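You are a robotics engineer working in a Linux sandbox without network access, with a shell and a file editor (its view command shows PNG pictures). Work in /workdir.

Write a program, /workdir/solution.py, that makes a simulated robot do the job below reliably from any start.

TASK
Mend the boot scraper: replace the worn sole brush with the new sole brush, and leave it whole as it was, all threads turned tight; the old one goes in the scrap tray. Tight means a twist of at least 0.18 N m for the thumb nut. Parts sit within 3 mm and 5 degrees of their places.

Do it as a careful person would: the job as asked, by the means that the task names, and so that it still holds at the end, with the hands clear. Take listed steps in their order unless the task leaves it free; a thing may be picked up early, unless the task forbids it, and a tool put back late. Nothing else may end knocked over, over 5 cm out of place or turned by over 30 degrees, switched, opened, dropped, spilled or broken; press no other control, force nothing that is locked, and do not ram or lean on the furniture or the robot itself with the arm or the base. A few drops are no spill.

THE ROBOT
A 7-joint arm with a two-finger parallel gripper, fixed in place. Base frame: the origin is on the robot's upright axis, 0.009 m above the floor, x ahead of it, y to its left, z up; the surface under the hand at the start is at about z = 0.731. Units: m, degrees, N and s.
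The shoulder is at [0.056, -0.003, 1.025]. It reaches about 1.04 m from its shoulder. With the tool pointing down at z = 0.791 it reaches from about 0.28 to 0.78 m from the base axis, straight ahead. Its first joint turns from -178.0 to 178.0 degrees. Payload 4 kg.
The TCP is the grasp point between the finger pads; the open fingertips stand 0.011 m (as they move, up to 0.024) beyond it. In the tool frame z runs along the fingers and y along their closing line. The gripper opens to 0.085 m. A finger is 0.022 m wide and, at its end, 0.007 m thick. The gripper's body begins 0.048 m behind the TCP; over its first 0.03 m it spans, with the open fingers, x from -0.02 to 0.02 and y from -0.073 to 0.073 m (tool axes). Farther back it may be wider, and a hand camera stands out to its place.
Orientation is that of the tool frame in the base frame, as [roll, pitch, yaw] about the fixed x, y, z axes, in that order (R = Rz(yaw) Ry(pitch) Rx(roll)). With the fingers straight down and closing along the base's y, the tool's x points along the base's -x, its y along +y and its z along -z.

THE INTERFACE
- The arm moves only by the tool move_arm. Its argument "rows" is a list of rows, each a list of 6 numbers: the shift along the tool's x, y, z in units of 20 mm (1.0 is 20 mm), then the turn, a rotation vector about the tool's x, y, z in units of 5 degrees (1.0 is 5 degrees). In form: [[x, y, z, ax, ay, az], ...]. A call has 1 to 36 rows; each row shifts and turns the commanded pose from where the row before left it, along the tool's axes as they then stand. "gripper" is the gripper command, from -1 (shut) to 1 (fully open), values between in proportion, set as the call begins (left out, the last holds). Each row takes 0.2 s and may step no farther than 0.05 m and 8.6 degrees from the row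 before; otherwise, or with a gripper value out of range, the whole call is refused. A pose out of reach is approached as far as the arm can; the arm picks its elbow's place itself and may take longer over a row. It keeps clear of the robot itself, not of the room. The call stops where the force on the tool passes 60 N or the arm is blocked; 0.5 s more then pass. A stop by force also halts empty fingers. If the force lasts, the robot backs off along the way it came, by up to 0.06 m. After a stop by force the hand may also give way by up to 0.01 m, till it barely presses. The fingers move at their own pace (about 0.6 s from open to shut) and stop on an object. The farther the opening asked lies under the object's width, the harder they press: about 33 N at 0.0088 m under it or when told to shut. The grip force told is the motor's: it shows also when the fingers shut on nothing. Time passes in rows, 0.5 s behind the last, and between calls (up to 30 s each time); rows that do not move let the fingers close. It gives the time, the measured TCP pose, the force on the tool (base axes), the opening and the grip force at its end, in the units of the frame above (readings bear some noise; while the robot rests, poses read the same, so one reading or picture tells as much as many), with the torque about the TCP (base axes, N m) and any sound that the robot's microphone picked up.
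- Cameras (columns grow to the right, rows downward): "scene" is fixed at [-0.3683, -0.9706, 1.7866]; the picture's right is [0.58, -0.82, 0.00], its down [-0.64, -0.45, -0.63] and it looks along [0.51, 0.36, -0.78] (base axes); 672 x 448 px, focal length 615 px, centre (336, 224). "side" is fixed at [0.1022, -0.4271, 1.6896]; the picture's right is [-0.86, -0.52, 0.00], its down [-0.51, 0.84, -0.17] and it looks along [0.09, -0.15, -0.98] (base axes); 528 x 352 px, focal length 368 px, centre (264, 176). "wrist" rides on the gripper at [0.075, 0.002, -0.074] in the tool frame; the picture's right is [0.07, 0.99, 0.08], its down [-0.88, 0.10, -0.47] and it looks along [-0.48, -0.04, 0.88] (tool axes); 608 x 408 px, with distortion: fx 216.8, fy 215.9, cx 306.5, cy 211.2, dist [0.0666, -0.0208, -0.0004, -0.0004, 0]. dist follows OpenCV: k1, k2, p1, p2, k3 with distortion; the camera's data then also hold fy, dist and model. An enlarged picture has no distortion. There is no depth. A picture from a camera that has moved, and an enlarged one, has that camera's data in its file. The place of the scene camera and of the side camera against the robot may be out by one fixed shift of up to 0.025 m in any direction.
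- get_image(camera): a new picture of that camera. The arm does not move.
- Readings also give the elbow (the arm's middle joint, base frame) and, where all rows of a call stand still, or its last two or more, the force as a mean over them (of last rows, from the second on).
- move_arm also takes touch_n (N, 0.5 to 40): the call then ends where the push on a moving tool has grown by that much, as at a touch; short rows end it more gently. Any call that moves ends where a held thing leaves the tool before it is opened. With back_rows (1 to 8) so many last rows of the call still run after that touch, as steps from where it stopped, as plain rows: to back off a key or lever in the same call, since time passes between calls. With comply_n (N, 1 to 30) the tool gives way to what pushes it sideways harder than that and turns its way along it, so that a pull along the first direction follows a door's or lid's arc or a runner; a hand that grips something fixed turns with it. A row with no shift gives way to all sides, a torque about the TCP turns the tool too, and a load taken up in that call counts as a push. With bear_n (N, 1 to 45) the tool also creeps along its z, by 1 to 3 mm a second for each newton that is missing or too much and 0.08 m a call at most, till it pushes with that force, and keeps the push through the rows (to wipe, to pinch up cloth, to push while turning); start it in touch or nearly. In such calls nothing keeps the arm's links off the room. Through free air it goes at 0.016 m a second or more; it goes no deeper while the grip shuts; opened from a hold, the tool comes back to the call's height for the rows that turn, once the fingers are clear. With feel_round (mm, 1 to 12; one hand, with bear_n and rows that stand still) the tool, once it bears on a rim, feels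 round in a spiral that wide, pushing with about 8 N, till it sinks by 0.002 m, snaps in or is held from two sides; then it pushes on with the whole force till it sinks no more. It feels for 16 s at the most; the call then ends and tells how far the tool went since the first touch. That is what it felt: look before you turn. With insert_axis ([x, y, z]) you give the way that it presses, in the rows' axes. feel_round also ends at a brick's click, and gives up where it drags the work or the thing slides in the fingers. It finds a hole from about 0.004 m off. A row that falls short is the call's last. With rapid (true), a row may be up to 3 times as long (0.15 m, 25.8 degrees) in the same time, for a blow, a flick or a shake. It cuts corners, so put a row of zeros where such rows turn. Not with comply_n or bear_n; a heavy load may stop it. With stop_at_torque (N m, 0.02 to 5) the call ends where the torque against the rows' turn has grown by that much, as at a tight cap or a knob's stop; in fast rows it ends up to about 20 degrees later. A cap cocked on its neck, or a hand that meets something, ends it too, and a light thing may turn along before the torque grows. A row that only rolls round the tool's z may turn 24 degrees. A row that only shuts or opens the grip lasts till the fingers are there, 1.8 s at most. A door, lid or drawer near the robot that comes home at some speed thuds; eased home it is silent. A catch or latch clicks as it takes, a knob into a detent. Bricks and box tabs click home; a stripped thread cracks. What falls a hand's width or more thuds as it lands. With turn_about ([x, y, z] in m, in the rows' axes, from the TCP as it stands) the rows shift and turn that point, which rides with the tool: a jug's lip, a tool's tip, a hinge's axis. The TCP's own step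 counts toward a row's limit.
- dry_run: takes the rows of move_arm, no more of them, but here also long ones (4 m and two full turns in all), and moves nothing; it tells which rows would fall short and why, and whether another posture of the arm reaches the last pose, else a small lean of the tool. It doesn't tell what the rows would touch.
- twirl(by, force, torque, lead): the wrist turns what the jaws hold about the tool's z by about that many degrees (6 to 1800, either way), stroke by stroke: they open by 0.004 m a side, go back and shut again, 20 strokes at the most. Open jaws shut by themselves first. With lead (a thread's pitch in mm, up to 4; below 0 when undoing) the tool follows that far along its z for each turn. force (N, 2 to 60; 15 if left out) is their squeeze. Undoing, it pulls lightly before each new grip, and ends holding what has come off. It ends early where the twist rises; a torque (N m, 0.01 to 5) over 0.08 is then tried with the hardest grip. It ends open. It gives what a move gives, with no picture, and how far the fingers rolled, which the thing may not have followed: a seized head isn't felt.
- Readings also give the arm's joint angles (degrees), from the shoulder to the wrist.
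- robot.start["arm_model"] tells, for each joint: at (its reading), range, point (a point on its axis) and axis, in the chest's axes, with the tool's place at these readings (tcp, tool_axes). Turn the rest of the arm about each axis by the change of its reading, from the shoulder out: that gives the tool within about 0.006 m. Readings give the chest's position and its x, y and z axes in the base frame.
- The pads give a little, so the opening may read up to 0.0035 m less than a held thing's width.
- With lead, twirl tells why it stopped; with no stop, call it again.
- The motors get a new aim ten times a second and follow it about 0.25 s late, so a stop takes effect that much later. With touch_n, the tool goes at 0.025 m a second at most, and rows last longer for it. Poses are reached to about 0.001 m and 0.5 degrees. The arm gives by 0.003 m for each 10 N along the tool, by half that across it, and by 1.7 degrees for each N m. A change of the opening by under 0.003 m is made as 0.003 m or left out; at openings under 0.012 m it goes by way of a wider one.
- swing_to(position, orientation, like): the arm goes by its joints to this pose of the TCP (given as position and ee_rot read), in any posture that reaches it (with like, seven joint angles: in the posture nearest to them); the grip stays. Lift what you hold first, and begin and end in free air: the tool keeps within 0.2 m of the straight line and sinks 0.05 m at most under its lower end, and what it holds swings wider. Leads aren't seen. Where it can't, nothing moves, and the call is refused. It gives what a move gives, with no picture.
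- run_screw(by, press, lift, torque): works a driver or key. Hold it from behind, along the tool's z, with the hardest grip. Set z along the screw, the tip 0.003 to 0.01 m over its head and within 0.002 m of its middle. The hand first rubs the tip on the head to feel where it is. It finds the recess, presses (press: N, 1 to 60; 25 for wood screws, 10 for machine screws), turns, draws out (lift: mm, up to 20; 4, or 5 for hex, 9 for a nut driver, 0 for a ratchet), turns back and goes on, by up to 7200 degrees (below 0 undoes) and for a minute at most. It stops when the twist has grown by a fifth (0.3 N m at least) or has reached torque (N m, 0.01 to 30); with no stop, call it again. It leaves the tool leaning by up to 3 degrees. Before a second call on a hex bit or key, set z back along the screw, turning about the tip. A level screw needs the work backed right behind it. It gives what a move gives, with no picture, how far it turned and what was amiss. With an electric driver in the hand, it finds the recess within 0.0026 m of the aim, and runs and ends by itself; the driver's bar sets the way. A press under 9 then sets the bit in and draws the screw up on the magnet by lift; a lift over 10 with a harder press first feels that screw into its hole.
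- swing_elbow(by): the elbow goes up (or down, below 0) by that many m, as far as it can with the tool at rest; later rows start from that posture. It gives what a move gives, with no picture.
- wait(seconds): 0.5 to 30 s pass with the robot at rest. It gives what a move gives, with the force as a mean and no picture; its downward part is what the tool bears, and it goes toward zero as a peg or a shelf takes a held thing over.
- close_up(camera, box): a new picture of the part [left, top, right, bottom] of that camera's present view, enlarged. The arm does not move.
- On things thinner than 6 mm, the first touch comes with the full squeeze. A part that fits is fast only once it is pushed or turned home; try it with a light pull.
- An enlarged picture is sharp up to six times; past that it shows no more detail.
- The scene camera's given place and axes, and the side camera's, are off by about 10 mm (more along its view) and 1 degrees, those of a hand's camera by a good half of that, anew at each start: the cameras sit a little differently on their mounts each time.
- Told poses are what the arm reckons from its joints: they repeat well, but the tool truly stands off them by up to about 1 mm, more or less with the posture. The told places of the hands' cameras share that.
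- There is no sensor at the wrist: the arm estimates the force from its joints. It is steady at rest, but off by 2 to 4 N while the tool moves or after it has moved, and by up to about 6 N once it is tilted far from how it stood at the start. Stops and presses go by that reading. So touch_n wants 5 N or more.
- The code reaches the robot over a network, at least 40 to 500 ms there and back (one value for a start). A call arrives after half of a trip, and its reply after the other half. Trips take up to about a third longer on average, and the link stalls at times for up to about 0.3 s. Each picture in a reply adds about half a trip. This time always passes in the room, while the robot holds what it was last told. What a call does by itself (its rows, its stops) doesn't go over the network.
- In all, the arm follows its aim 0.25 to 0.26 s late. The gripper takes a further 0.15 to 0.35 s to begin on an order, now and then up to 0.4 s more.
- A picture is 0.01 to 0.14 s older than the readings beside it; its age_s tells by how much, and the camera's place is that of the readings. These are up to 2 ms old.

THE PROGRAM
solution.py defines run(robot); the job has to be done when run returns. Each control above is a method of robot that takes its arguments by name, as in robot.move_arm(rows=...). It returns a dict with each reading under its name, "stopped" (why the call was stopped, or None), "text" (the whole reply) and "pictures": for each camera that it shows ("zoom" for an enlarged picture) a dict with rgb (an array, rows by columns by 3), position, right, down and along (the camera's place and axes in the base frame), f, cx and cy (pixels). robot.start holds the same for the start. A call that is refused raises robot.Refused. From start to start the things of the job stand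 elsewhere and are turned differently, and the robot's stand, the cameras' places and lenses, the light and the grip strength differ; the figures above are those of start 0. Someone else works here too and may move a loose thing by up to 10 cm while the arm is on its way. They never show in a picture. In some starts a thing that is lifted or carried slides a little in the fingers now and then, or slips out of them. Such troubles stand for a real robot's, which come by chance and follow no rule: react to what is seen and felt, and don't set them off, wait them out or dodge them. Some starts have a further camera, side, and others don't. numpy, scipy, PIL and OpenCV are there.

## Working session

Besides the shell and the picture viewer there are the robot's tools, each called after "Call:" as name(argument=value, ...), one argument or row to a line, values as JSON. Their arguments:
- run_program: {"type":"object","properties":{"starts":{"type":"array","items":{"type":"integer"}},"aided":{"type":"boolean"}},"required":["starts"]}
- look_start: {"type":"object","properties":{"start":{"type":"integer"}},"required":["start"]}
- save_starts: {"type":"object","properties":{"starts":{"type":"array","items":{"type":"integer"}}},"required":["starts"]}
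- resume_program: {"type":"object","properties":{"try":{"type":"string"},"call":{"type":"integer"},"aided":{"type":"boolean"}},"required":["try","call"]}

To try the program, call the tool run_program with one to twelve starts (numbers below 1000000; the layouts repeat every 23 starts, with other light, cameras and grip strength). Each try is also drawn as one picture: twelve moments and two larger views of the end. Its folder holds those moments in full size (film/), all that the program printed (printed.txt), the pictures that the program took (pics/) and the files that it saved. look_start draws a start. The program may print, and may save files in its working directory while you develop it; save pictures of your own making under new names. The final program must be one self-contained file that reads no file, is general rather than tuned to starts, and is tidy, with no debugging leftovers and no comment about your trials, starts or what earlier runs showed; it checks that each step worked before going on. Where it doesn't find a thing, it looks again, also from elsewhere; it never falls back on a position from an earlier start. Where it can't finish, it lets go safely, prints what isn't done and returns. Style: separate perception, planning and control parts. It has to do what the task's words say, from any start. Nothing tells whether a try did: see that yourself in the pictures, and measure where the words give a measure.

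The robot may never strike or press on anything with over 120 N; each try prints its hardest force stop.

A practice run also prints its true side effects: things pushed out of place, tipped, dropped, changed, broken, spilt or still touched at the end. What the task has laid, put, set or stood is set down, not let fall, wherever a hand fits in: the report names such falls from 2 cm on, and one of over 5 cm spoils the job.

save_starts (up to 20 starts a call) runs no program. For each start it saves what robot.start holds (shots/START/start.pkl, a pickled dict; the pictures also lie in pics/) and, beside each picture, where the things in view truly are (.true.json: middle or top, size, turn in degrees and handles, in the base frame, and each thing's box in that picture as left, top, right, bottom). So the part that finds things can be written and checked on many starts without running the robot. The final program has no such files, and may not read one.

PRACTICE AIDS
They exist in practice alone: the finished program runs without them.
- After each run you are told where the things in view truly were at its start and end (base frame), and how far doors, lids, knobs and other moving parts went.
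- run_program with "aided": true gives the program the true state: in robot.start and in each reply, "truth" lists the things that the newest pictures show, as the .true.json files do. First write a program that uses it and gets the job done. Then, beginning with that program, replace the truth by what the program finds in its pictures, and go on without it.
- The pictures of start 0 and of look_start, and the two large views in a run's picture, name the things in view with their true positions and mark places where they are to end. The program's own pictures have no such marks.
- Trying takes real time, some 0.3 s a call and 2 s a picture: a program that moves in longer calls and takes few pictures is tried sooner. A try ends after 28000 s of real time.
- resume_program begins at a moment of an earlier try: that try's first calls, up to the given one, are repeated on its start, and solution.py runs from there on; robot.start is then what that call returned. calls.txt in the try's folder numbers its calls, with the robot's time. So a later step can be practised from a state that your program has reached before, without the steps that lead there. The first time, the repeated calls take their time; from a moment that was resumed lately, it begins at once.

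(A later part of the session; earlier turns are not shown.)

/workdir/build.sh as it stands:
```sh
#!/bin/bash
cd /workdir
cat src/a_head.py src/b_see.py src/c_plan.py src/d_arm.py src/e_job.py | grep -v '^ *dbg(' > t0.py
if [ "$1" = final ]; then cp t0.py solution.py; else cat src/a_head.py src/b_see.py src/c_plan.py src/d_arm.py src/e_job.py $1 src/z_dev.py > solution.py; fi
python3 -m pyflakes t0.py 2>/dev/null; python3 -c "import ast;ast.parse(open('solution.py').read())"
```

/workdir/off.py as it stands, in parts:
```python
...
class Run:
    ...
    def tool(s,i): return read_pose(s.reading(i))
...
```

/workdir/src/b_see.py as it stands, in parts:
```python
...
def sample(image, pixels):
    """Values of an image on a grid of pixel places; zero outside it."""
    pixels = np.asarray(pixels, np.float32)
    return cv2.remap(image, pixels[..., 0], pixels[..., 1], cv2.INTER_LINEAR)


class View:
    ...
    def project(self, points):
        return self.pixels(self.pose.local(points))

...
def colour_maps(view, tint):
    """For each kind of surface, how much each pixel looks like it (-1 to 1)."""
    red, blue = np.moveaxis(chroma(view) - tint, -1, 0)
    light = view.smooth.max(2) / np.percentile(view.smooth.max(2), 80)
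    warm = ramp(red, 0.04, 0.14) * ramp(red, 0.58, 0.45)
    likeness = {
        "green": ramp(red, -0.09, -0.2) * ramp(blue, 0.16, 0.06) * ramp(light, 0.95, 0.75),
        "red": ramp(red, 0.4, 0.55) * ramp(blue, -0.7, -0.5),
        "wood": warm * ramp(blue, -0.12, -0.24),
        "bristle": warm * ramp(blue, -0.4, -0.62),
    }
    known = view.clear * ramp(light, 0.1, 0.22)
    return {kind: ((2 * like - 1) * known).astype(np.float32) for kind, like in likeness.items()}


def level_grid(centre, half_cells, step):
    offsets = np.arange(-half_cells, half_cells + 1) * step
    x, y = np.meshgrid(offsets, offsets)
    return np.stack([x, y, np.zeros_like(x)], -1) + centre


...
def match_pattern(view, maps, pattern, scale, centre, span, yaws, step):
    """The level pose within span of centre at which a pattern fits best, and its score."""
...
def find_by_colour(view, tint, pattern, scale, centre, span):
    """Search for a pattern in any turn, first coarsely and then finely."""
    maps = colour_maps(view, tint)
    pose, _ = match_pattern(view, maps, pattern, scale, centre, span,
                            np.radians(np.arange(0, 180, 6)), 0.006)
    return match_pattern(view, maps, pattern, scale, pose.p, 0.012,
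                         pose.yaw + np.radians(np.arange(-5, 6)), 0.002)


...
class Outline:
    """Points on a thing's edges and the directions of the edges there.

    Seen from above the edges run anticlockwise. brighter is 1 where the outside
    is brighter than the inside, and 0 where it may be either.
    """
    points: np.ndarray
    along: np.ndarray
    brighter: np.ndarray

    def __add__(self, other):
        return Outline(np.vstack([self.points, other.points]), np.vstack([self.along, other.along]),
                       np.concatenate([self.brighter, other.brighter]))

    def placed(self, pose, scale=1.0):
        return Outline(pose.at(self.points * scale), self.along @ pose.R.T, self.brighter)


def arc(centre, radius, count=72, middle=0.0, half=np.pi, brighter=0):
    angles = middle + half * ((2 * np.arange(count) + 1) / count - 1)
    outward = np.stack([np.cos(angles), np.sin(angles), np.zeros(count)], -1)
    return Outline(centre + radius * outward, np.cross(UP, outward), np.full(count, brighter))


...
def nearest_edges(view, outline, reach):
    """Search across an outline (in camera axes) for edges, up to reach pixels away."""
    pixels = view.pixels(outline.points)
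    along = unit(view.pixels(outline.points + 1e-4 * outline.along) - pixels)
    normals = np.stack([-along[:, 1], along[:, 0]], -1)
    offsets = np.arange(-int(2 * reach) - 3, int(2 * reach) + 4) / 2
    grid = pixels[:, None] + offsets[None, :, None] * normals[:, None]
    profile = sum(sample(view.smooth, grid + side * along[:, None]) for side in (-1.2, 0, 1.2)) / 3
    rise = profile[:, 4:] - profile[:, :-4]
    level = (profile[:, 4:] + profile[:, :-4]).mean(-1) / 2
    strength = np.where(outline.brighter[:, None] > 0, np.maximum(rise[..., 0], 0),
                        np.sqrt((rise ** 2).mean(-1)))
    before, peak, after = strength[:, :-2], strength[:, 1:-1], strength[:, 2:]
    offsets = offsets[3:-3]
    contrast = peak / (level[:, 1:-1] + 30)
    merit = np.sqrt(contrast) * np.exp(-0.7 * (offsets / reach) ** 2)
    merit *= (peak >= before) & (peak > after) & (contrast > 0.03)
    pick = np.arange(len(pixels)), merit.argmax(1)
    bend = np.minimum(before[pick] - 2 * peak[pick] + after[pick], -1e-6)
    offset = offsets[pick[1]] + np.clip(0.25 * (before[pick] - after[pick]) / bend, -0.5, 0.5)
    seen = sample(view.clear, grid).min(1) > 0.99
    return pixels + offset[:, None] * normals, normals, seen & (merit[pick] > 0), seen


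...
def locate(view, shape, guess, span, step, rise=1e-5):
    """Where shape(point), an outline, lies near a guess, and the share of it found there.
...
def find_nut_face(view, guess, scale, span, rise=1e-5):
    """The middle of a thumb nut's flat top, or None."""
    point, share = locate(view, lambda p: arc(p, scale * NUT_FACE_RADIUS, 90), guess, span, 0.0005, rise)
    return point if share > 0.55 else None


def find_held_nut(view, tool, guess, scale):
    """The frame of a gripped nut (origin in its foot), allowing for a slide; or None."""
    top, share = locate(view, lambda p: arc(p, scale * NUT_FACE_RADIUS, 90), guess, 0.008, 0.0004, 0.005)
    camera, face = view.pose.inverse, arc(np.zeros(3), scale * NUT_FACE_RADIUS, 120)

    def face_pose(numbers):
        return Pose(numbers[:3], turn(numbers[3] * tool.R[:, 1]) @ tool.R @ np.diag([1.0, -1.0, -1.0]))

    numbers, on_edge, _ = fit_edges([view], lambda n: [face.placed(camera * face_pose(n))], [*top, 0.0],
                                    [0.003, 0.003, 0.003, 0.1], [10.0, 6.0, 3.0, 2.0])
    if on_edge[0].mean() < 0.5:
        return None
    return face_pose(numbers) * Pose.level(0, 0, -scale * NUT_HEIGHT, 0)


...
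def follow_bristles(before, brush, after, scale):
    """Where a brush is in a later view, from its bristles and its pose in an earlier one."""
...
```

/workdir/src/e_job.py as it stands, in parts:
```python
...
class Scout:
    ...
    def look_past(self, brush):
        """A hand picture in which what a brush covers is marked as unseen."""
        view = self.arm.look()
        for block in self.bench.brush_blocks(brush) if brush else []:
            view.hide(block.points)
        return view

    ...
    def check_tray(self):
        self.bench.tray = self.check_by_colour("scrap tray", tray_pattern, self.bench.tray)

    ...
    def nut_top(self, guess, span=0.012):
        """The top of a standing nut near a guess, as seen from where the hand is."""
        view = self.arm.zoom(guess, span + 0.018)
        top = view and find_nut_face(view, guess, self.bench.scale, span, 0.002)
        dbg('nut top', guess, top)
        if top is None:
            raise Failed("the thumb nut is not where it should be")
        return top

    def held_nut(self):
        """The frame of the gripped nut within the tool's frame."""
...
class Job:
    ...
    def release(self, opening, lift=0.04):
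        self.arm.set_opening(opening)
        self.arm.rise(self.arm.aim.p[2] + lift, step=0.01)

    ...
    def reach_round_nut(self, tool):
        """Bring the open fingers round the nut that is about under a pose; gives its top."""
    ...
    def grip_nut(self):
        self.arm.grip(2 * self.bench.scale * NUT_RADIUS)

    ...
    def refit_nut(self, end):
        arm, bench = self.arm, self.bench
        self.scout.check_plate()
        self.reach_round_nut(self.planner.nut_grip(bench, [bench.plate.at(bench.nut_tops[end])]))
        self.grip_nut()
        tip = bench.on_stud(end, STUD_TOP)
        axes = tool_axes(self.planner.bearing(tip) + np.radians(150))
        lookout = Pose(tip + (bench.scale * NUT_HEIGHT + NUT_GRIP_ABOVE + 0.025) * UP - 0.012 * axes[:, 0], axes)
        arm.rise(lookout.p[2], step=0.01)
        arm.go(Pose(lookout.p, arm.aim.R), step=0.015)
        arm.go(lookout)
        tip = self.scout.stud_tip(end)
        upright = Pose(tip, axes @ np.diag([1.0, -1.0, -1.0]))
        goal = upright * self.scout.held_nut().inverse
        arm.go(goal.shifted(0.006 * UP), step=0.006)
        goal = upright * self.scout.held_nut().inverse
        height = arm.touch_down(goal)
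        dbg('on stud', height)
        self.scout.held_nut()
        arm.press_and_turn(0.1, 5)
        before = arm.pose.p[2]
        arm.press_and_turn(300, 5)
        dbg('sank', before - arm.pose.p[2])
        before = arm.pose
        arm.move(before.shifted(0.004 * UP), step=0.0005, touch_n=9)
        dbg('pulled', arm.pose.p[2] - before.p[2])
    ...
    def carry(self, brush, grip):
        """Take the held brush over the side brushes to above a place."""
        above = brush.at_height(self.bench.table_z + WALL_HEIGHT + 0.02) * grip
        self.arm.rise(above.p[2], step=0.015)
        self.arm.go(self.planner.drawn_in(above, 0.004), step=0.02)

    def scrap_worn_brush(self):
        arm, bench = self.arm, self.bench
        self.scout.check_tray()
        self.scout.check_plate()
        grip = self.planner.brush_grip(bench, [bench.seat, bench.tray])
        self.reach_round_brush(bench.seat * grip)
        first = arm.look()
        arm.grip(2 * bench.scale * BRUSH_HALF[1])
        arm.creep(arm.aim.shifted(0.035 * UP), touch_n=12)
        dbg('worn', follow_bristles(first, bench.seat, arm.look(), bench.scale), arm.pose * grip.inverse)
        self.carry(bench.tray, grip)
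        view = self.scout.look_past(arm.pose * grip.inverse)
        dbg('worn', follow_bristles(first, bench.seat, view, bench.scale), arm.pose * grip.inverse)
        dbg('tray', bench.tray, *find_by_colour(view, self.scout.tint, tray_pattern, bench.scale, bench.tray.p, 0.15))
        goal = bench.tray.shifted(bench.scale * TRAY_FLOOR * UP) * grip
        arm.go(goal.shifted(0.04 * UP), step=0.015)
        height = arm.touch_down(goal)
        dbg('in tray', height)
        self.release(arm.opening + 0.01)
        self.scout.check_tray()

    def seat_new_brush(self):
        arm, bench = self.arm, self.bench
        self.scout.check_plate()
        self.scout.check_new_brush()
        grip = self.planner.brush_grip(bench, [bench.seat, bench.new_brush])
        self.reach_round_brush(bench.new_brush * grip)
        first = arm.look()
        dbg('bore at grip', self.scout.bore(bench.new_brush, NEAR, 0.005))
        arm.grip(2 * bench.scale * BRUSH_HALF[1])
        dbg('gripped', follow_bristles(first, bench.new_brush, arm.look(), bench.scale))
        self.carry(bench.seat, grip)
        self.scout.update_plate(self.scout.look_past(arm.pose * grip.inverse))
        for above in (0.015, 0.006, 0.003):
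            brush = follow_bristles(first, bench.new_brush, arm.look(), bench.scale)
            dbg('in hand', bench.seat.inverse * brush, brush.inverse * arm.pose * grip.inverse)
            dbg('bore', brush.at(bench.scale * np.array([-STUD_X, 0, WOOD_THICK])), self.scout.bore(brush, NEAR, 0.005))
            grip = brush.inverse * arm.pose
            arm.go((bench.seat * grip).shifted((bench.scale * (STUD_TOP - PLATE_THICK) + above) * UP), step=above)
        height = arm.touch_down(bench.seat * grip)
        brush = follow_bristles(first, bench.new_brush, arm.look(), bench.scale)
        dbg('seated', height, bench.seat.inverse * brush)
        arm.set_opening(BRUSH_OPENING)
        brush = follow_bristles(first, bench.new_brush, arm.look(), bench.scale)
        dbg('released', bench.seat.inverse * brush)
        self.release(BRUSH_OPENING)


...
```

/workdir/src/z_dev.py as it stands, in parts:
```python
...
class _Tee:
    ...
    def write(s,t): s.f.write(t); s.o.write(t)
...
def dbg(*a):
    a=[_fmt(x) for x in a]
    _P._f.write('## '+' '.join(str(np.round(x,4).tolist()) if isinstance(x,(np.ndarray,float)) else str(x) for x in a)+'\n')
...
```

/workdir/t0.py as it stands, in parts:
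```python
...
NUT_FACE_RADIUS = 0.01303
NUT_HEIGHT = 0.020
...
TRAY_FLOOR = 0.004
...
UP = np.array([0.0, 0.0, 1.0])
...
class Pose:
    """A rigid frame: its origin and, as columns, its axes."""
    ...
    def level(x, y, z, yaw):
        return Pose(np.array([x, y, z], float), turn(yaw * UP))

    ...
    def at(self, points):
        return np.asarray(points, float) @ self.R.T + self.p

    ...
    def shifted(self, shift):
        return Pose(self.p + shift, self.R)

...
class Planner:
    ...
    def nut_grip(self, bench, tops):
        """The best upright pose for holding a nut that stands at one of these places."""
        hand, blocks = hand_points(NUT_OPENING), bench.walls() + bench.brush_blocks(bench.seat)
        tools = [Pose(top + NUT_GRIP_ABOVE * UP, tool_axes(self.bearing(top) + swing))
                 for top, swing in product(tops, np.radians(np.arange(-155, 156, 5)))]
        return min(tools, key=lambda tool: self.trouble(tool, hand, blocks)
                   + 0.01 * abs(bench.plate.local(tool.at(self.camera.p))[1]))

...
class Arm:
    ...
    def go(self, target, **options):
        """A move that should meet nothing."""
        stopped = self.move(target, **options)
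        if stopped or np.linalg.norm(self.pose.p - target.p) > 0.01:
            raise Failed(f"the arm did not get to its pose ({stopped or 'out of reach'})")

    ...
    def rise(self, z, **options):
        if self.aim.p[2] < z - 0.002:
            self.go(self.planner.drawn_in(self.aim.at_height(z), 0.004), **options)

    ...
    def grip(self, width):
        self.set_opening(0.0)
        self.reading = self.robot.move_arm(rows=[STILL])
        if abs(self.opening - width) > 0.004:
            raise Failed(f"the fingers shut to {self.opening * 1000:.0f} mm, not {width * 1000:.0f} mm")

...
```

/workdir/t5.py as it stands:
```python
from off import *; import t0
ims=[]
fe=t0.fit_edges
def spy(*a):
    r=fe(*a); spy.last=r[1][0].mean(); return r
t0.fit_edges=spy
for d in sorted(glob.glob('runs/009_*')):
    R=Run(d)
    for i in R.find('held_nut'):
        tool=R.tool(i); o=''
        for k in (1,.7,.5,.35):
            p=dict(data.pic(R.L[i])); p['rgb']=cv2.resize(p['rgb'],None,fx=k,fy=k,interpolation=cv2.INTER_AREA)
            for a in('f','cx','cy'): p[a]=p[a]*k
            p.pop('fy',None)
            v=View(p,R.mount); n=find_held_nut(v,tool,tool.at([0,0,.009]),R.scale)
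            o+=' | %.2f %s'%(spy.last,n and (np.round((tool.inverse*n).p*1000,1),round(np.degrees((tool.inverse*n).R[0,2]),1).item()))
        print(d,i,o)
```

View /workdir/v/m.png

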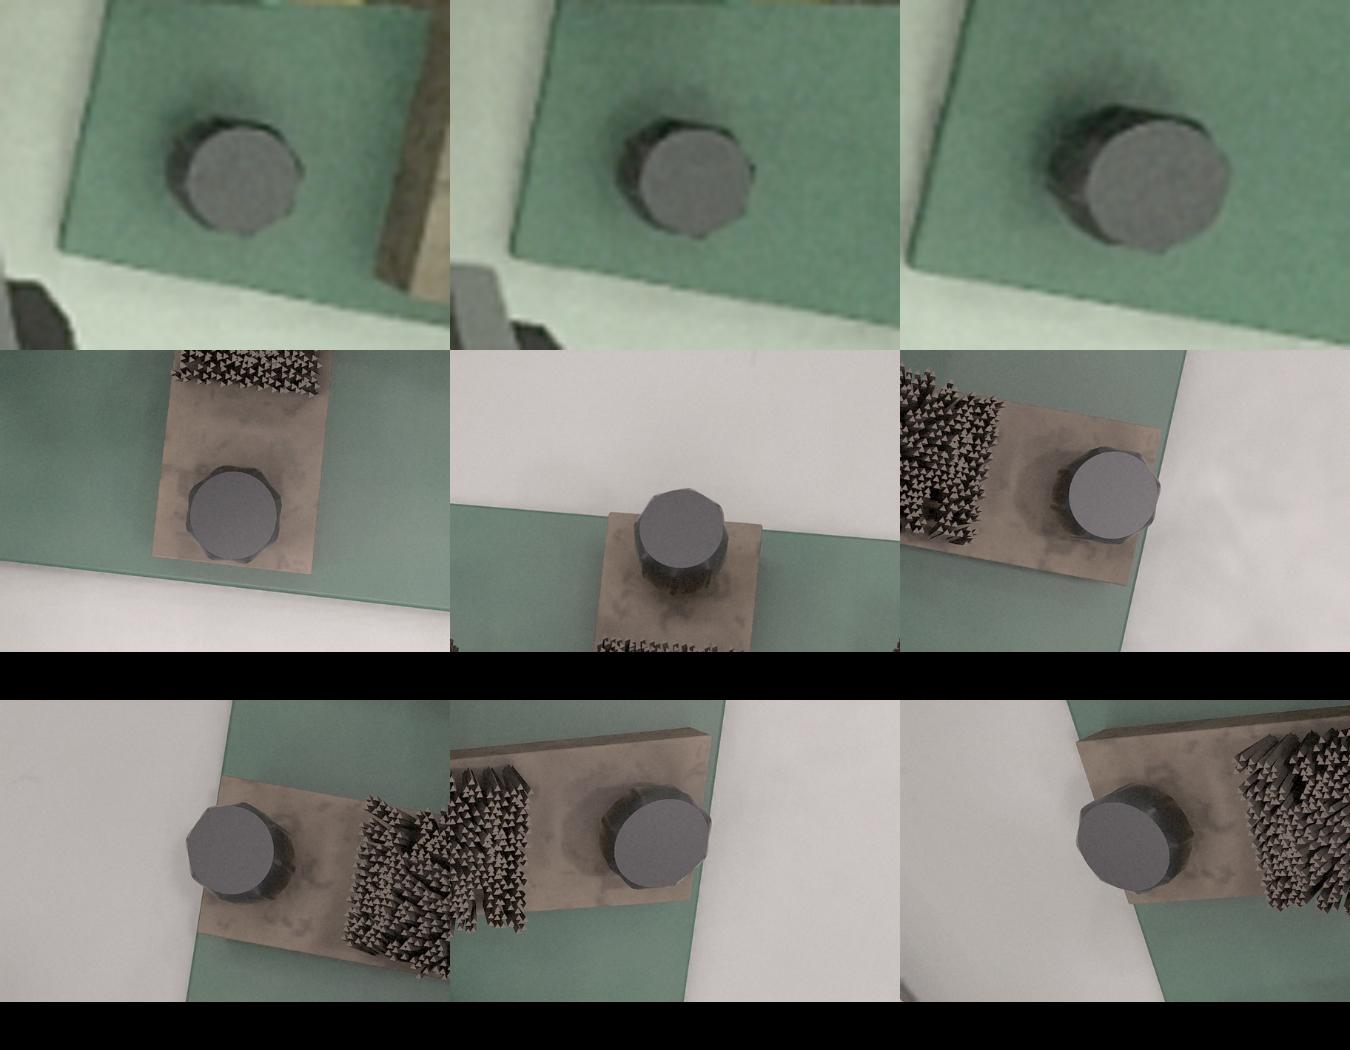

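```bash
cd /workdir && python3 - <<'E'
import re
p='src/b_see.py'; s=open(p).read()
s=s.replace('''brighter is 1 where the outside
    is brighter than the inside, and 0 where it may be either.''','''brighter is 1 where the outside
    is brighter than the inside, -1 where it is darker and 0 where it may be either.''')
s=s.replace('''    strength = np.where(outline.brighter[:, None] > 0, np.maximum(rise[..., 0], 0),
                        np.sqrt((rise ** 2).mean(-1)))''','''    brighter = outline.brighter[:, None]
    strength = np.where(brighter, np.maximum(brighter * rise[..., 0], 0), np.sqrt((rise ** 2).mean(-1)))''')
s=s.replace('''    top, share = locate(view, lambda p: arc(p, scale * NUT_FACE_RADIUS, 90), guess, 0.008, 0.0004, 0.005)
    camera, face = view.pose.inverse, arc(np.zeros(3), scale * NUT_FACE_RADIUS, 120)
''','''    radius, camera = scale * NUT_FACE_RADIUS, view.pose.inverse
    face = arc(np.zeros(3), radius, 80, 0, 2.1, brighter=-1) + arc(np.zeros(3), radius, 40, np.pi, 1.04)
    top, _ = locate(view, lambda p: face.placed(Pose.level(*p, tool.yaw)), guess, 0.008, 0.0004, 0.005)
''')
s=s.replace('''    return {kind: ((2 * like - 1) * known).astype(np.float32) for kind, like in likeness.items()}''','''    maps = {kind: (2 * like - 1) * known for kind, like in likeness.items()}
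    return {kind: values.astype(np.float32) for kind, values in maps.items()}''').replace('''    maps = {kind: (2 * like - 1) * known for kind, like in likeness.items()}
    return {kind: values.astype(np.float32) for kind, values in maps.items()}''','''    return {kind: ((2 * like - 1) * known).astype(np.float32) for kind, like in likeness.items()}''')
s=s.replace('''    """Search for a pattern in any turn, first coarsely and then finely."""
    maps = colour_maps(view, tint)
    pose, _ = match_pattern(view, maps, pattern, scale, centre, span,
                            np.radians(np.arange(0, 180, 6)), 0.006)
    return match_pattern(view, maps, pattern, scale, pose.p, 0.012,
                         pose.yaw + np.radians(np.arange(-5, 6)), 0.002)
''','''    """Search for a pattern in any turn; the score (1 at best) allows for its hidden parts."""
    maps = colour_maps(view, tint)
    pose, _ = match_pattern(view, maps, pattern, scale, centre, span,
                            np.radians(np.arange(0, 180, 6)), 0.006)
    pose, score = match_pattern(view, maps, pattern, scale, pose.p, 0.012,
                                pose.yaw + np.radians(np.arange(-5, 6)), 0.002)
    own, shown = level_grid(np.zeros(3), 50, 0.004), 0.0
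    for _, height, area, weight in pattern(own[..., 0], own[..., 1]):
        clear = sample(view.clear, view.project(pose.at(scale * (own + height * UP))))
        shown += abs(weight) * np.average(clear, weights=area)
    return pose, score / max(shown, 0.4)
''')
open(p,'w').write(s)

p='src/e_job.py'; s=open(p).read()
s=s.replace("top = view and find_nut_face(view, guess, self.bench.scale, span, 0.002)","top = view and find_nut_face(view, guess, self.bench.scale, span)")
s=s.replace('''        self.carry(bench.tray, grip)
        view = self.scout.look_past(arm.pose * grip.inverse)
        dbg('worn', follow_bristles(first, bench.seat, view, bench.scale), arm.pose * grip.inverse)
        dbg('tray', bench.tray, *find_by_colour(view, self.scout.tint, tray_pattern, bench.scale, bench.tray.p, 0.15))
        goal = bench.tray.shifted(bench.scale * TRAY_FLOOR * UP) * grip
        arm.go(goal.shifted(0.04 * UP), step=0.015)
''','''        self.carry(bench.seat, grip)
        view = self.scout.look_past(arm.pose * grip.inverse)
        dbg('worn', follow_bristles(first, bench.seat, view, bench.scale), arm.pose * grip.inverse)
        dbg('tray', bench.tray, *find_by_colour(view, self.scout.tint, tray_pattern, bench.scale, bench.tray.p, 0.15))
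        self.carry(bench.tray, grip)
        goal = bench.tray.shifted(bench.scale * TRAY_FLOOR * UP) * grip
        arm.go(goal.shifted(0.035 * UP), step=0.015)
        view = self.scout.look_past(arm.pose * grip.inverse)
        dbg('worn', follow_bristles(first, bench.seat, view, bench.scale), arm.pose * grip.inverse)
        dbg('tray', bench.tray, *find_by_colour(view, self.scout.tint, tray_pattern, bench.scale, bench.tray.p, 0.15))
''').replace('''        self.release(arm.opening + 0.01)
        self.scout.check_tray()
''','''        self.release(arm.opening + 0.01, 0.1)
        view = self.scout.look_past(goal * grip.inverse)
        dbg('worn', follow_bristles(first, bench.seat, view, bench.scale))
        dbg('tray', bench.tray, *find_by_colour(view, self.scout.tint, tray_pattern, bench.scale, bench.tray.p, 0.15))
''')
s=s.replace('''        self.reach_round_nut(self.planner.nut_grip(bench, [bench.plate.at(bench.nut_tops[end])]))
        self.grip_nut()
''','''        top = self.reach_round_nut(self.planner.nut_grip(bench, [bench.plate.at(bench.nut_tops[end])]))
        self.grip_nut()
        in_hand = arm.pose.inverse * Pose.level(*self.scout.nut_top(top, 0.005), arm.pose.yaw)
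        dbg('in hand', in_hand)
        self.scout.held_nut()
''').replace('''        upright = Pose(tip, axes @ np.diag([1.0, -1.0, -1.0]))
        goal = upright * self.scout.held_nut().inverse
        arm.go(goal.shifted(0.006 * UP), step=0.006)
        goal = upright * self.scout.held_nut().inverse
''','''        goal = Pose.level(*tip + bench.scale * NUT_HEIGHT * UP, lookout.yaw) * in_hand.inverse
        arm.go(goal.shifted(0.006 * UP), step=0.006)
        self.scout.held_nut()
''').replace("dbg('on stud', height)","dbg('on stud', height, arm.pose.p - goal.p)")
open(p,'w').write(s)
E
./build.sh; python3 t5.py | cut -c1-200
```

```text
runs/009_start0 51  | 0.74 (array([ 0.1,  0.1, 28.5]), -2.2) | 0.80 (array([-0. ,  0.1, 28.5]), -2.1) | 0.70 (array([-0.2,  0. , 28.6]), -0.2) | 0.75 (array([-1. , -0. , 29.1]), 0.8)
runs/009_start0 73  | 0.75 (array([ 0. , -0.3, 28.3]), -0.7) | 0.82 (array([ 0. , -0.3, 28.3]), -0.7) | 0.86 (array([-0.3, -0.3, 28.5]), -0.5) | 0.86 (array([-0.6, -0.3, 28.8]), -0.2)
runs/009_start10 50  | 0.80 (array([ 0.6,  0.7, 28.3]), -0.5) | 0.82 (array([ 0.5,  0.7, 28.4]), -0.4) | 0.82 (array([ 0.2,  0.7, 28.6]), 0.0) | 0.83 (array([-0.6,  0.8, 29.2]), 1.1)
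runs/009_start10 72  | 0.91 (array([ 0.3,  0.1, 28.1]), 0.7) | 0.92 (array([ 0.3,  0.1, 28.2]), 0.8) | 0.93 (array([ 0.1,  0.1, 28.3]), 0.9) | 0.93 (array([-0.4,  0.2, 28.7]), 1.3)
runs/009_start3 50  | 0.82 (array([-0.7, -0.2, 30.3]), 0.3) | 0.84 (array([-0.7, -0.2, 30.4]), 0.3) | 0.86 (array([-1. , -0.2, 30.6]), 0.6) | 0.84 (array([-1.6, -0.2, 31.1]), 1.2)
runs/009_start3 72  | 0.62 (array([-0. , -0. , 30.5]), 1.5) | 0.65 (array([-0.2, -0. , 30.6]), 1.6) | 0.72 (array([-0.3, -0. , 30.8]), 1.8) | 0.73 (array([-0.9, -0.1, 31.2]), 2.3)
runs/009_start7 64  | 0.72 (array([-0.2, -0.3, 28.6]), 0.1) | 0.68 (array([-0.3, -0.3, 28.6]), 0.2) | 0.70 (array([-0.3, -0.3, 28.7]), 0.1) | 0.72 (array([-0.8, -0.3, 29. ]), 0.6)
runs/009_start7 86  | 0.99 (array([ 0.6, -0. , 29.2]), -1.1) | 0.98 (array([ 0.6, -0. , 29.3]), -1.0) | 0.97 (array([ 0.4, -0. , 29.4]), -0.9) | 0.95 (array([ 0.1, -0. , 29.7]), -0.6)
```

Call:
run_program(
  starts=[0,7,10,3,19,1,4,11],
  aided=true,
)

```text
start 0: the program ran to its end; ended at 578 s after 115 calls; force stops 0; side effects: the hand isn't clear of sole brush new; picture: runs/010_start0/film.png
truly, at the start (base frame, m): boot scraper middle [0.25, -0.543, 0.779], turned -135.0 degrees; new sole brush middle [0.142, -0.757, 0.752], turned 45.0 degrees; thumb nut middle [0.179, -0.474, 0.766], turned -135.0 degrees; thumb nut middle [0.32, -0.612, 0.768], turned -117.0 degrees; worn sole brush middle [0.25, -0.543, 0.76], turned -135.0 degrees; scrap tray top [0.361, -0.362, 0.735], turned -131.0 degrees; scrap tray middle [0.361, -0.362, 0.745], turned -131.0 degrees; long stud middle [0.469, -0.134, 0.754], turned -146.0 degrees; short stud middle [0.506, -0.109, 0.752], turned -146.0 degrees
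truly, at the end (base frame, m): boot scraper middle [0.25, -0.543, 0.779], turned -135.0 degrees; new sole brush middle [0.181, -0.81, 0.752], turned 44.0 degrees; thumb nut middle [0.229, -0.427, 0.749], turned -92.0 degrees; thumb nut middle [0.367, -0.564, 0.749], turned 19.0 degrees; worn sole brush middle [0.362, -0.362, 0.756], turned -131.0 degrees; scrap tray top [0.361, -0.362, 0.735], turned -131.0 degrees; nozzle middle [0.036, -0.791, 0.77], turned -77.0 degrees; drip cup middle [-0.072, -0.797, 0.739], turned -125.0 degrees; air tube middle [0.025, -0.91, 0.806], turned -91.0 degrees; felt filter middle [-0.195, -0.853, 0.741], turned -107.0 degrees; boot warmer base middle [-0.1, -1.004, 0.768], turned -144.0 degrees; leaflet middle [0.521, -0.729, 0.859], turned -119.0 degrees; leaflet middle [0.131, -1.142, 0.859], turned -146.0 degrees; scrap tray middle [0.361, -0.362, 0.745], turned -131.0 degrees
Could not seat the new brush on the studs: the fingers shut to 0 mm, not 50 mm
wall 560 s, 116 calls

start 7: the program ran to its end; ended at 468 s after 108 calls; force stops 0; side effects: the hand isn't clear of sole brush worn; picture: runs/010_start7/film.png
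truly, at the start (base frame, m): boot scraper middle [0.256, -0.642, 0.791], turned -156.0 degrees; new sole brush middle [0.05, -0.705, 0.764], turned -126.0 degrees; thumb nut middle [0.215, -0.552, 0.778], turned 82.0 degrees; thumb nut middle [0.297, -0.733, 0.777], turned -156.0 degrees; worn sole brush middle [0.256, -0.642, 0.771], turned -156.0 degrees; scrap tray top [0.388, -0.484, 0.746], turned -138.0 degrees; long stud middle [0.498, -0.228, 0.765], turned -167.0 degrees; short stud middle [0.542, -0.218, 0.763], turned -167.0 degrees; short stud middle [0.586, -0.208, 0.763], turned -167.0 degrees; stud holder middle [0.586, -0.208, 0.75], turned -167.0 degrees; cricket shoe middle [0.72, -0.297, 0.84], turned -139.0 degrees; long stud middle [0.63, -0.198, 0.765], turned -167.0 degrees
truly, at the end (base frame, m): boot scraper middle [0.226, -0.593, 0.791], turned -155.0 degrees; new sole brush middle [0.05, -0.705, 0.764], turned -126.0 degrees; thumb nut middle [0.124, -0.532, 0.76], turned -146.0 degrees; thumb nut middle [0.327, -0.653, 0.76], turned 161.0 degrees; worn sole brush middle [0.307, -0.545, 0.861], turned 170.0 degrees; scrap tray top [0.388, -0.484, 0.746], turned -138.0 degrees; scrap tray middle [0.388, -0.484, 0.756], turned -138.0 degrees; long stud middle [0.498, -0.228, 0.765], turned -167.0 degrees; stud holder middle [0.586, -0.208, 0.75], turned -167.0 degrees; leaflet middle [0.519, -0.82, 0.869], turned -129.0 degrees
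Could not lay the worn brush in the scrap tray: the arm did not get to its pose (stopped in row 7: the held thing left the tool; the commanded pose is now the measured one)
wall 467 s, 109 calls

start 10: the program ran to its end; ended at 481 s after 117 calls; force stops 0; side effects: none; picture: runs/010_start10/film.png
truly, at the start (base frame, m): boot scraper middle [0.514, -0.496, 0.776], turned -72.0 degrees; new sole brush middle [0.472, -0.733, 0.75], turned -88.0 degrees; thumb nut middle [0.425, -0.525, 0.765], turned 143.0 degrees; thumb nut middle [0.604, -0.468, 0.765], turned 104.0 degrees; worn sole brush middle [0.514, -0.496, 0.758], turned -72.0 degrees; scrap tray top [0.562, -0.262, 0.734], turned -116.0 degrees
truly, at the end (base frame, m): boot scraper middle [0.514, -0.496, 0.776], turned -72.0 degrees; new sole brush middle [0.459, -0.738, 0.75], turned -91.0 degrees; thumb nut middle [0.406, -0.463, 0.747], turned 155.0 degrees; thumb nut middle [0.582, -0.407, 0.747], turned -92.0 degrees; worn sole brush middle [0.562, -0.261, 0.754], turned -116.0 degrees; scrap tray top [0.562, -0.262, 0.734], turned -116.0 degrees; drip cup middle [0.417, -0.838, 0.738], turned -138.0 degrees; nozzle middle [0.557, -0.8, 0.766], turned -144.0 degrees; felt filter middle [0.334, -0.888, 0.739], turned -128.0 degrees; air tube middle [0.607, -0.865, 0.805], turned -139.0 degrees; boot warmer base middle [0.507, -1.04, 0.767], turned -56.0 degrees
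Could not seat the new brush on the studs: the arm did not get to its pose (stopped in row 9: the held thing left the tool; the commanded pose is now the measured one)
wall 470 s, 118 calls

start 3: the program ran to its end; ended at 1002 s after 200 calls; force stops 0; side effects: none; picture: runs/010_start3/film.png
truly, at the start (base frame, m): boot scraper middle [0.289, -0.597, 0.794], turned -120.0 degrees; new sole brush middle [0.145, -0.723, 0.767], turned -138.0 degrees; thumb nut middle [0.205, -0.549, 0.781], turned 43.0 degrees; thumb nut middle [0.372, -0.646, 0.781], turned -19.0 degrees; worn sole brush middle [0.289, -0.597, 0.775], turned -120.0 degrees; scrap tray top [0.422, -0.429, 0.75], turned -112.0 degrees
truly, at the end (base frame, m): boot scraper middle [0.289, -0.597, 0.794], turned -121.0 degrees; new sole brush middle [0.288, -0.597, 0.775], turned -121.0 degrees; thumb nut middle [0.206, -0.547, 0.78], turned -72.0 degrees; thumb nut middle [0.372, -0.646, 0.78], turned -117.0 degrees; worn sole brush middle [0.422, -0.431, 0.771], turned -111.0 degrees; scrap tray top [0.422, -0.429, 0.75], turned -112.0 degrees; scrap tray middle [0.422, -0.429, 0.76], turned -112.0 degrees; nozzle middle [0.232, -0.893, 0.781], turned -137.0 degrees; leaflet middle [0.541, -0.831, 0.88], turned -116.0 degrees; drip cup middle [0.032, -0.877, 0.756], turned -75.0 degrees; air tube middle [0.137, -0.956, 0.821], turned -104.0 degrees; long stud middle [0.397, -0.148, 0.769], turned -125.0 degrees
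The boot scraper is mended.
wall 1054 s, 201 calls

start 19: the program ran to its end; ended at 738 s after 146 calls; force stops 0; side effects: scraper nut is still touched; picture: runs/010_start19/film.png
truly, at the start (base frame, m): boot scraper middle [0.275, -0.59, 0.792], turned -125.0 degrees; new sole brush middle [0.198, -0.761, 0.765], turned -136.0 degrees; thumb nut middle [0.196, -0.535, 0.779], turned -125.0 degrees; thumb nut middle [0.354, -0.644, 0.779], turned 17.0 degrees; worn sole brush middle [0.275, -0.59, 0.773], turned -125.0 degrees; scrap tray top [0.418, -0.43, 0.748], turned -113.0 degrees; scrap tray middle [0.418, -0.43, 0.758], turned -113.0 degrees
truly, at the end (base frame, m): boot scraper middle [0.275, -0.59, 0.792], turned -125.0 degrees; new sole brush middle [0.275, -0.589, 0.773], turned -125.0 degrees; thumb nut middle [0.235, -0.481, 0.762], turned 87.0 degrees; thumb nut middle [0.391, -0.589, 0.762], turned 155.0 degrees; worn sole brush middle [0.417, -0.43, 0.769], turned -113.0 degrees; scrap tray top [0.418, -0.43, 0.748], turned -113.0 degrees; scrap tray middle [0.418, -0.43, 0.758], turned -113.0 degrees; leaflet middle [0.55, -0.753, 0.87], turned -117.0 degrees; nozzle middle [0.11, -0.889, 0.783], turned -116.0 degrees; long stud middle [0.514, -0.169, 0.768], turned -132.0 degrees; air tube middle [0.157, -0.968, 0.82], turned -151.0 degrees
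Could not screw the far thumb nut tight: the thumb nut is not where it should be
wall 723 s, 147 calls

start 1: the program crashed; ended at 601 s after 131 calls; force stops 0; side effects: sole brush new is still touched; picture: runs/010_start1/film.png
truly, at the start (base frame, m): boot scraper middle [0.23, -0.543, 0.779], turned -128.0 degrees; new sole brush middle [0.143, -0.673, 0.753], turned -120.0 degrees; thumb nut middle [0.155, -0.484, 0.766], turned -2.0 degrees; thumb nut middle [0.305, -0.601, 0.767], turned 173.0 degrees; worn sole brush middle [0.23, -0.543, 0.76], turned -128.0 degrees; scrap tray top [0.356, -0.379, 0.736], turned -119.0 degrees; scrap tray middle [0.356, -0.379, 0.746], turned -119.0 degrees; long stud middle [0.475, -0.147, 0.756], turned -107.0 degrees; short stud middle [0.488, -0.104, 0.753], turned -107.0 degrees; cricket shoe middle [0.646, -0.138, 0.831], turned -127.0 degrees
truly, at the end (base frame, m): boot scraper middle [0.23, -0.543, 0.779], turned -128.0 degrees; new sole brush middle [0.151, -0.501, 0.78], turned -131.0 degrees; thumb nut middle [0.196, -0.434, 0.749], turned -168.0 degrees; thumb nut middle [0.263, -0.652, 0.749], turned 177.0 degrees; worn sole brush middle [0.355, -0.38, 0.757], turned -119.0 degrees; scrap tray top [0.356, -0.379, 0.736], turned -119.0 degrees; scrap tray middle [0.356, -0.379, 0.746], turned -119.0 degrees; nozzle middle [0.14, -0.839, 0.77], turned -93.0 degrees; leaflet middle [0.548, -0.648, 0.87], turned -136.0 degrees; drip cup middle [0.008, -0.873, 0.741], turned -156.0 degrees; felt filter middle [-0.11, -0.84, 0.742], turned -77.0 degrees
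wall 593 s, 132 calls
Traceback (most recent call last):
  File "solution.py", line 1335, in run
    _run(_P)
    ~~~~^^^^
  File "solution.py", line 1289, in run
    step()
    ~~~~^^
  File "solution.py", line 1280, in seat_new_brush
    dbg('released', bench.seat.inverse * brush)
                    ~~~~~~~~~~~~~~~~~~~^~~~~~~
  File "solution.py", line 90, in __mul__
    return Pose(self.p + self.R @ other.p, self.R @ other.R)
                                  ^^^^^^^
AttributeError: 'NoneType' object has no attribute 'p'

start 4: the program ran to its end; ended at 507 s after 115 calls; force stops 0; side effects: sole brush new was dropped, not set down; picture: runs/010_start4/film.png
truly, at the start (base frame, m): boot scraper middle [0.293, -0.591, 0.787], turned -127.0 degrees; new sole brush middle [0.23, -0.776, 0.761], turned 47.0 degrees; thumb nut middle [0.216, -0.533, 0.774], turned 18.0 degrees; thumb nut middle [0.37, -0.648, 0.776], turned 142.0 degrees; worn sole brush middle [0.293, -0.591, 0.768], turned -127.0 degrees; scrap tray top [0.44, -0.478, 0.744], turned -134.0 degrees
truly, at the end (base frame, m): boot scraper middle [0.293, -0.591, 0.787], turned -127.0 degrees; new sole brush middle [0.199, -0.795, 0.764], turned -154.0 degrees; thumb nut middle [0.257, -0.482, 0.757], turned -137.0 degrees; thumb nut middle [0.407, -0.593, 0.757], turned 103.0 degrees; worn sole brush middle [0.439, -0.479, 0.764], turned -133.0 degrees; scrap tray top [0.44, -0.478, 0.744], turned -134.0 degrees; drip cup middle [0.034, -0.853, 0.749], turned -146.0 degrees; air tube middle [0.15, -0.971, 0.815], turned -122.0 degrees; nozzle middle [0.067, -0.942, 0.775], turned -90.0 degrees; felt filter middle [-0.125, -0.855, 0.749], turned -119.0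 degrees; leaflet middle [0.508, -0.888, 0.869], turned -151.0 degrees; scrap tray middle [0.44, -0.478, 0.753], turned -134.0 degrees; boot warmer base middle [-0.075, -1.05, 0.777], turned -125.0 degrees
Could not seat the new brush on the studs: the arm did not get to its pose (stopped in row 10: the held thing left the tool; the commanded pose is now the measured one)
wall 495 s, 116 calls

start 11: the program ran to its end; ended at 570 s after 146 calls; force stops 0; side effects: scraper nut is still touched; picture: runs/010_start11/film.png
truly, at the start (base frame, m): boot scraper middle [0.152, -0.566, 0.794], turned -135.0 degrees; new sole brush middle [0.033, -0.75, 0.768], turned -155.0 degrees; thumb nut middle [0.085, -0.5, 0.782], turned 129.0 degrees; thumb nut middle [0.22, -0.633, 0.781], turned -135.0 degrees; worn sole brush middle [0.152, -0.566, 0.775], turned -135.0 degrees; scrap tray top [0.287, -0.447, 0.751], turned -128.0 degrees; scrap tray middle [0.287, -0.447, 0.761], turned -128.0 degrees; long stud middle [0.424, -0.131, 0.77], turned -158.0 degrees; cricket shoe middle [0.596, -0.215, 0.845], turned -135.0 degrees; short stud middle [0.465, -0.114, 0.768], turned -158.0 degrees
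truly, at the end (base frame, m): boot scraper middle [0.152, -0.566, 0.794], turned -135.0 degrees; new sole brush middle [0.152, -0.568, 0.775], turned -135.0 degrees; thumb nut middle [0.133, -0.453, 0.764], turned 160.0 degrees; thumb nut middle [0.266, -0.586, 0.764], turned -166.0 degrees; worn sole brush middle [0.286, -0.447, 0.772], turned -128.0 degrees; scrap tray top [0.287, -0.447, 0.751], turned -128.0 degrees; scrap tray middle [0.287, -0.447, 0.761], turned -128.0 degrees; leaflet middle [0.323, -0.828, 0.876], turned -128.0 degrees; nozzle middle [-0.011, -0.879, 0.782], turned -89.0 degrees
Could not screw the far thumb nut tight: the thumb nut is not where it should be
wall 540 s, 147 calls
```

```bash
cd /workdir && cat > tr.sh <<'E'
#!/bin/bash
# compact trace view: tr.sh run [from] [to]
awk -v a=${2:-0} -v b=${3:-99999} '/^[0-9]+ w/{n=$1} n>=a&&n<=b' runs/$1/trace.txt | sed -e "s/ w[0-9]* / /" -e "s/'//g" -e 's/, /,/g' -e 's/: /:/g' -e 's/stopped in row \([0-9]*\):the force on the tool changed.*/TOUCH\1/' -e 's/EXTRA \[\(scene\|side\|wrist\|zoom\|picture\).*//' -e 's/^\([0-9]*\) [a-z_]*\//\1 /' -e 's/ move_arm//' -e 's/ \(get_image\|close_up\).*//' | { if [ -z "$J" ]; then sed -e 's/ j\[[^]]*\]//' -e 's/ M\[[^]]*\]//'; else cat; fi; } | cut -c1-${W:-210}
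E
./tr.sh 010_start0 104; echo; ./tr.sh 010_start7 100; echo; ./tr.sh 010_start10 108; echo; ./tr.sh 010_start4 107
```

```text
104 check_plate/look
   TRUE boot scraper [0.25,-0.543,0.779] y-135.0 t0 [0.731,0.828]
   TRUE new sole brush [0.142,-0.757,0.752] y45.0 t0 [0.731,0.774]
   TRUE thumb nut [0.367,-0.564,0.749] y19.0 t0 [0.739,0.758]
## update_plate P[0.2507,-0.5434,0.7305] r[0.0,0.0,-45.0] 0.7454 P[0.2506,-0.5435,0.7305] r[0.0,0.0,-44.85]
105 check_new_brush/check_by_colour/fly/travel {rows:10} t566.3 [0.0938,-0.7112,0.92] [-179.7,-24.9,-45.1] F[0.2,-0.3,1.3] w0.0604 g0.1 
106 check_new_brush/check_by_colour/look
## by colour new brush P[0.1426,-0.7589,0.7305] r[0.0,0.0,135.0] 0.8553
107 check_new_brush/<genexpr>/bore/zoom
108 check_new_brush/<genexpr>/bore/zoom
## bores [0.073,-0.6878,0.7479] [0.2127,-0.8284,0.7479]
## new brush P[0.1428,-0.7581,0.7305] r[0.0,0.0,-45.2] 0.967
109 reach_round_brush/fly/travel {rows:2,gripper:0.6} t568.9 [0.0922,-0.7082,0.8807] [-179.8,-25.0,-45.1] F[0.9,-1.0,1.7] w0.0684 g0.0 
110 reach_round_brush/fly/travel {rows:6} t570.9 [0.0924,-0.7071,0.8068] [179.8,-24.8,-45.4] F[-1.7,-0.9,2.1] w0.0684 g0.1 
111 reach_round_brush/creep {rows:12,touch_n:8} t574.0 [0.0922,-0.7075,0.7574] [179.8,-25.2,-45.4] F[-0.8,-0.2,2.2] w0.0684 g0.0 
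112 look
   TRUE new sole brush [0.179,-0.809,0.752] y45.0 t0 [0.731,0.774]
113 bore/zoom
## bore at grip None
114 grip/set_opening {rows:1,gripper:-1.0} t576.8 [0.0925,-0.7074,0.7582] [179.9,-25.2,-45.0] F[-0.37,-0.11,2.7] w0.0 g24.5 
115 grip {rows:1} t577.8 [0.0925,-0.7074,0.7582] [179.9,-25.2,-45.0] F[0.27,-0.03,3.64] w0.0 g24.3 
Could not seat the new brush on the studs:the fingers shut to 0 mm,not 50 mm

100 look
101 grip/set_opening {rows:1,gripper:-1.0} t458.7 [0.1961,-0.5286,0.7766] [180.0,-25.0,-65.1] F[0.42,2.35,0.33] w0.0504 g40.9 
102 grip {rows:1} t459.5 [0.1962,-0.5287,0.7766] [180.0,-25.0,-65.1] F[0.13,2.02,0.42] w0.0504 g40.5 
103 creep {rows:10,touch_n:12} t462.0 [0.1967,-0.5288,0.8118] [180.0,-24.9,-65.1] F[0.1,1.7,-1.5] w0.0504 g40.7 
104 look
   TRUE worn sole brush [0.226,-0.593,0.806] y-155.0 t0 [0.785,0.828]
## worn P[0.2267,-0.5931,0.7847] r[0.03,0.06,-65.27] P[0.2266,-0.5932,0.7847] r[-0.0,0.1,-65.1]
105 carry/rise {rows:8} t464.5 [0.196,-0.5282,0.8899] [180.0,-24.9,-65.1] F[-0.8,2.1,-2.3] w0.0504 g40.5 
106 carry {rows:1} t465.3 [0.1959,-0.5282,0.8896] [180.0,-24.8,-65.1] F[-0.5,2.3,-2.2] w0.0504 g40.8 
107 look_past/look
   TRUE worn sole brush [0.226,-0.593,0.884] y-155.0 t0 [0.862,0.906]
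## worn P[0.2262,-0.5928,0.8624] r[-0.0,0.05,-65.27] P[0.2258,-0.5925,0.8624] r[-0.0,0.2,-65.1]
## tray P[0.3887,-0.4848,0.742] r[0.0,0.0,-47.0] P[0.3847,-0.4868,0.742] r[0.0,0.0,130.0] 0.8408
108 carry {rows:11} t467.5 [0.2975,-0.4605,0.8893] [179.8,-25.0,-52.3] F[0.5,2.1,0.2] w0.04 g0.3 stopped in row 7:the held thing left the tool; the commanded pose is 
Could not lay the worn brush in the scrap tray:the arm did not get to its pose (stopped in row 7:the held thing left the tool; the commanded pose is now the measured one)

108 check_new_brush/<genexpr>/bore/zoom
## bores [0.3764,-0.7349,0.7463] [0.5647,-0.7295,0.7463]
## new brush P[0.4706,-0.7322,0.7296] r[0.0,0.0,1.65] 0.919
109 reach_round_brush/fly/travel {rows:5,gripper:0.6} t470.6 [0.3989,-0.728,0.8794] [170.1,-24.5,5.8] F[0.8,-2.6,-0.6] w0.0684 g0.0 
110 reach_round_brush/fly/travel {rows:6} t472.4 [0.3991,-0.7306,0.8124] [170.0,-24.6,5.8] F[1.0,-1.1,1.5] w0.0684 g0.0 
111 reach_round_brush/creep {rows:13,touch_n:8} t475.6 [0.3994,-0.7314,0.7617] [170.0,-24.5,5.8] F[0.7,-3.1,-1.6] w0.0684 g0.1 
112 look
113 bore/zoom
## bore at grip [0.3765,-0.7349,0.7463]
114 grip/set_opening {rows:1,gripper:-1.0} t477.6 [0.3992,-0.7315,0.7622] [170.1,-24.6,5.7] F[0.96,-3.12,-1.33] w0.0482 g37.9 
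115 grip {rows:1} t478.3 [0.3992,-0.7314,0.7622] [170.1,-24.6,5.7] F[1.12,-3.15,-1.2] w0.0482 g38.1 
116 look
   TRUE new sole brush [0.472,-0.731,0.752] y-88.0 t3 [0.73,0.773]
## gripped P[0.4712,-0.7317,0.7307] r[-2.56,-0.01,2.58]
117 carry/rise {rows:11} t480.8 [0.3987,-0.7296,0.8611] [170.0,-24.5,5.7] F[0.3,-2.0,1.4] w0.0 g29.8 stopped in row 9:the held thing left the tool; the commanded pose is 
Could not seat the new brush on the studs:the arm did not get to its pose (stopped in row 9:the held thing left the tool; the commanded pose is now the measured one)

107 reach_round_brush/fly/travel {rows:2,gripper:0.6} t495.1 [0.1774,-0.7275,0.89] [179.8,-25.0,-41.9] F[-0.5,0.4,-1.1] w0.0685 g0.1 
108 reach_round_brush/fly/travel {rows:6} t497.1 [0.1783,-0.7274,0.8166] [179.8,-25.0,-41.9] F[-0.3,-2.5,-1.3] w0.068 g0.0 
109 reach_round_brush/creep {rows:12,touch_n:8} t500.3 [0.1779,-0.7275,0.7673] [179.8,-24.9,-42.4] F[0.1,-0.3,-0.4] w0.068 g0.1 
110 look
111 bore/zoom
## bore at grip [0.1595,-0.7128,0.7566]
112 grip/set_opening {rows:1,gripper:-1.0} t503.1 [0.1779,-0.7275,0.7676] [179.9,-24.9,-42.3] F[-0.06,-0.32,-0.14] w0.0489 g39.9 
113 grip {rows:1} t504.0 [0.1779,-0.7275,0.7676] [179.9,-24.9,-42.3] F[0.33,-0.58,0.07] w0.0489 g40.0 
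114 look
   TRUE new sole brush [0.23,-0.776,0.761] y48.0 t0 [0.74,0.781]
## gripped P[0.2305,-0.7753,0.7399] r[-0.01,0.01,-41.85]
115 carry/rise {rows:10} t507.2 [0.1778,-0.7278,0.8874] [-179.9,-25.0,-42.4] F[0.7,-0.7,-0.3] w0.0384 g0.0 stopped in row 10:the held thing left the tool; the commanded pose is
Could not seat the new brush on the studs:the arm did not get to its pose (stopped in row 10:the held thing left the tool; the commanded pose is now the measured one)
```

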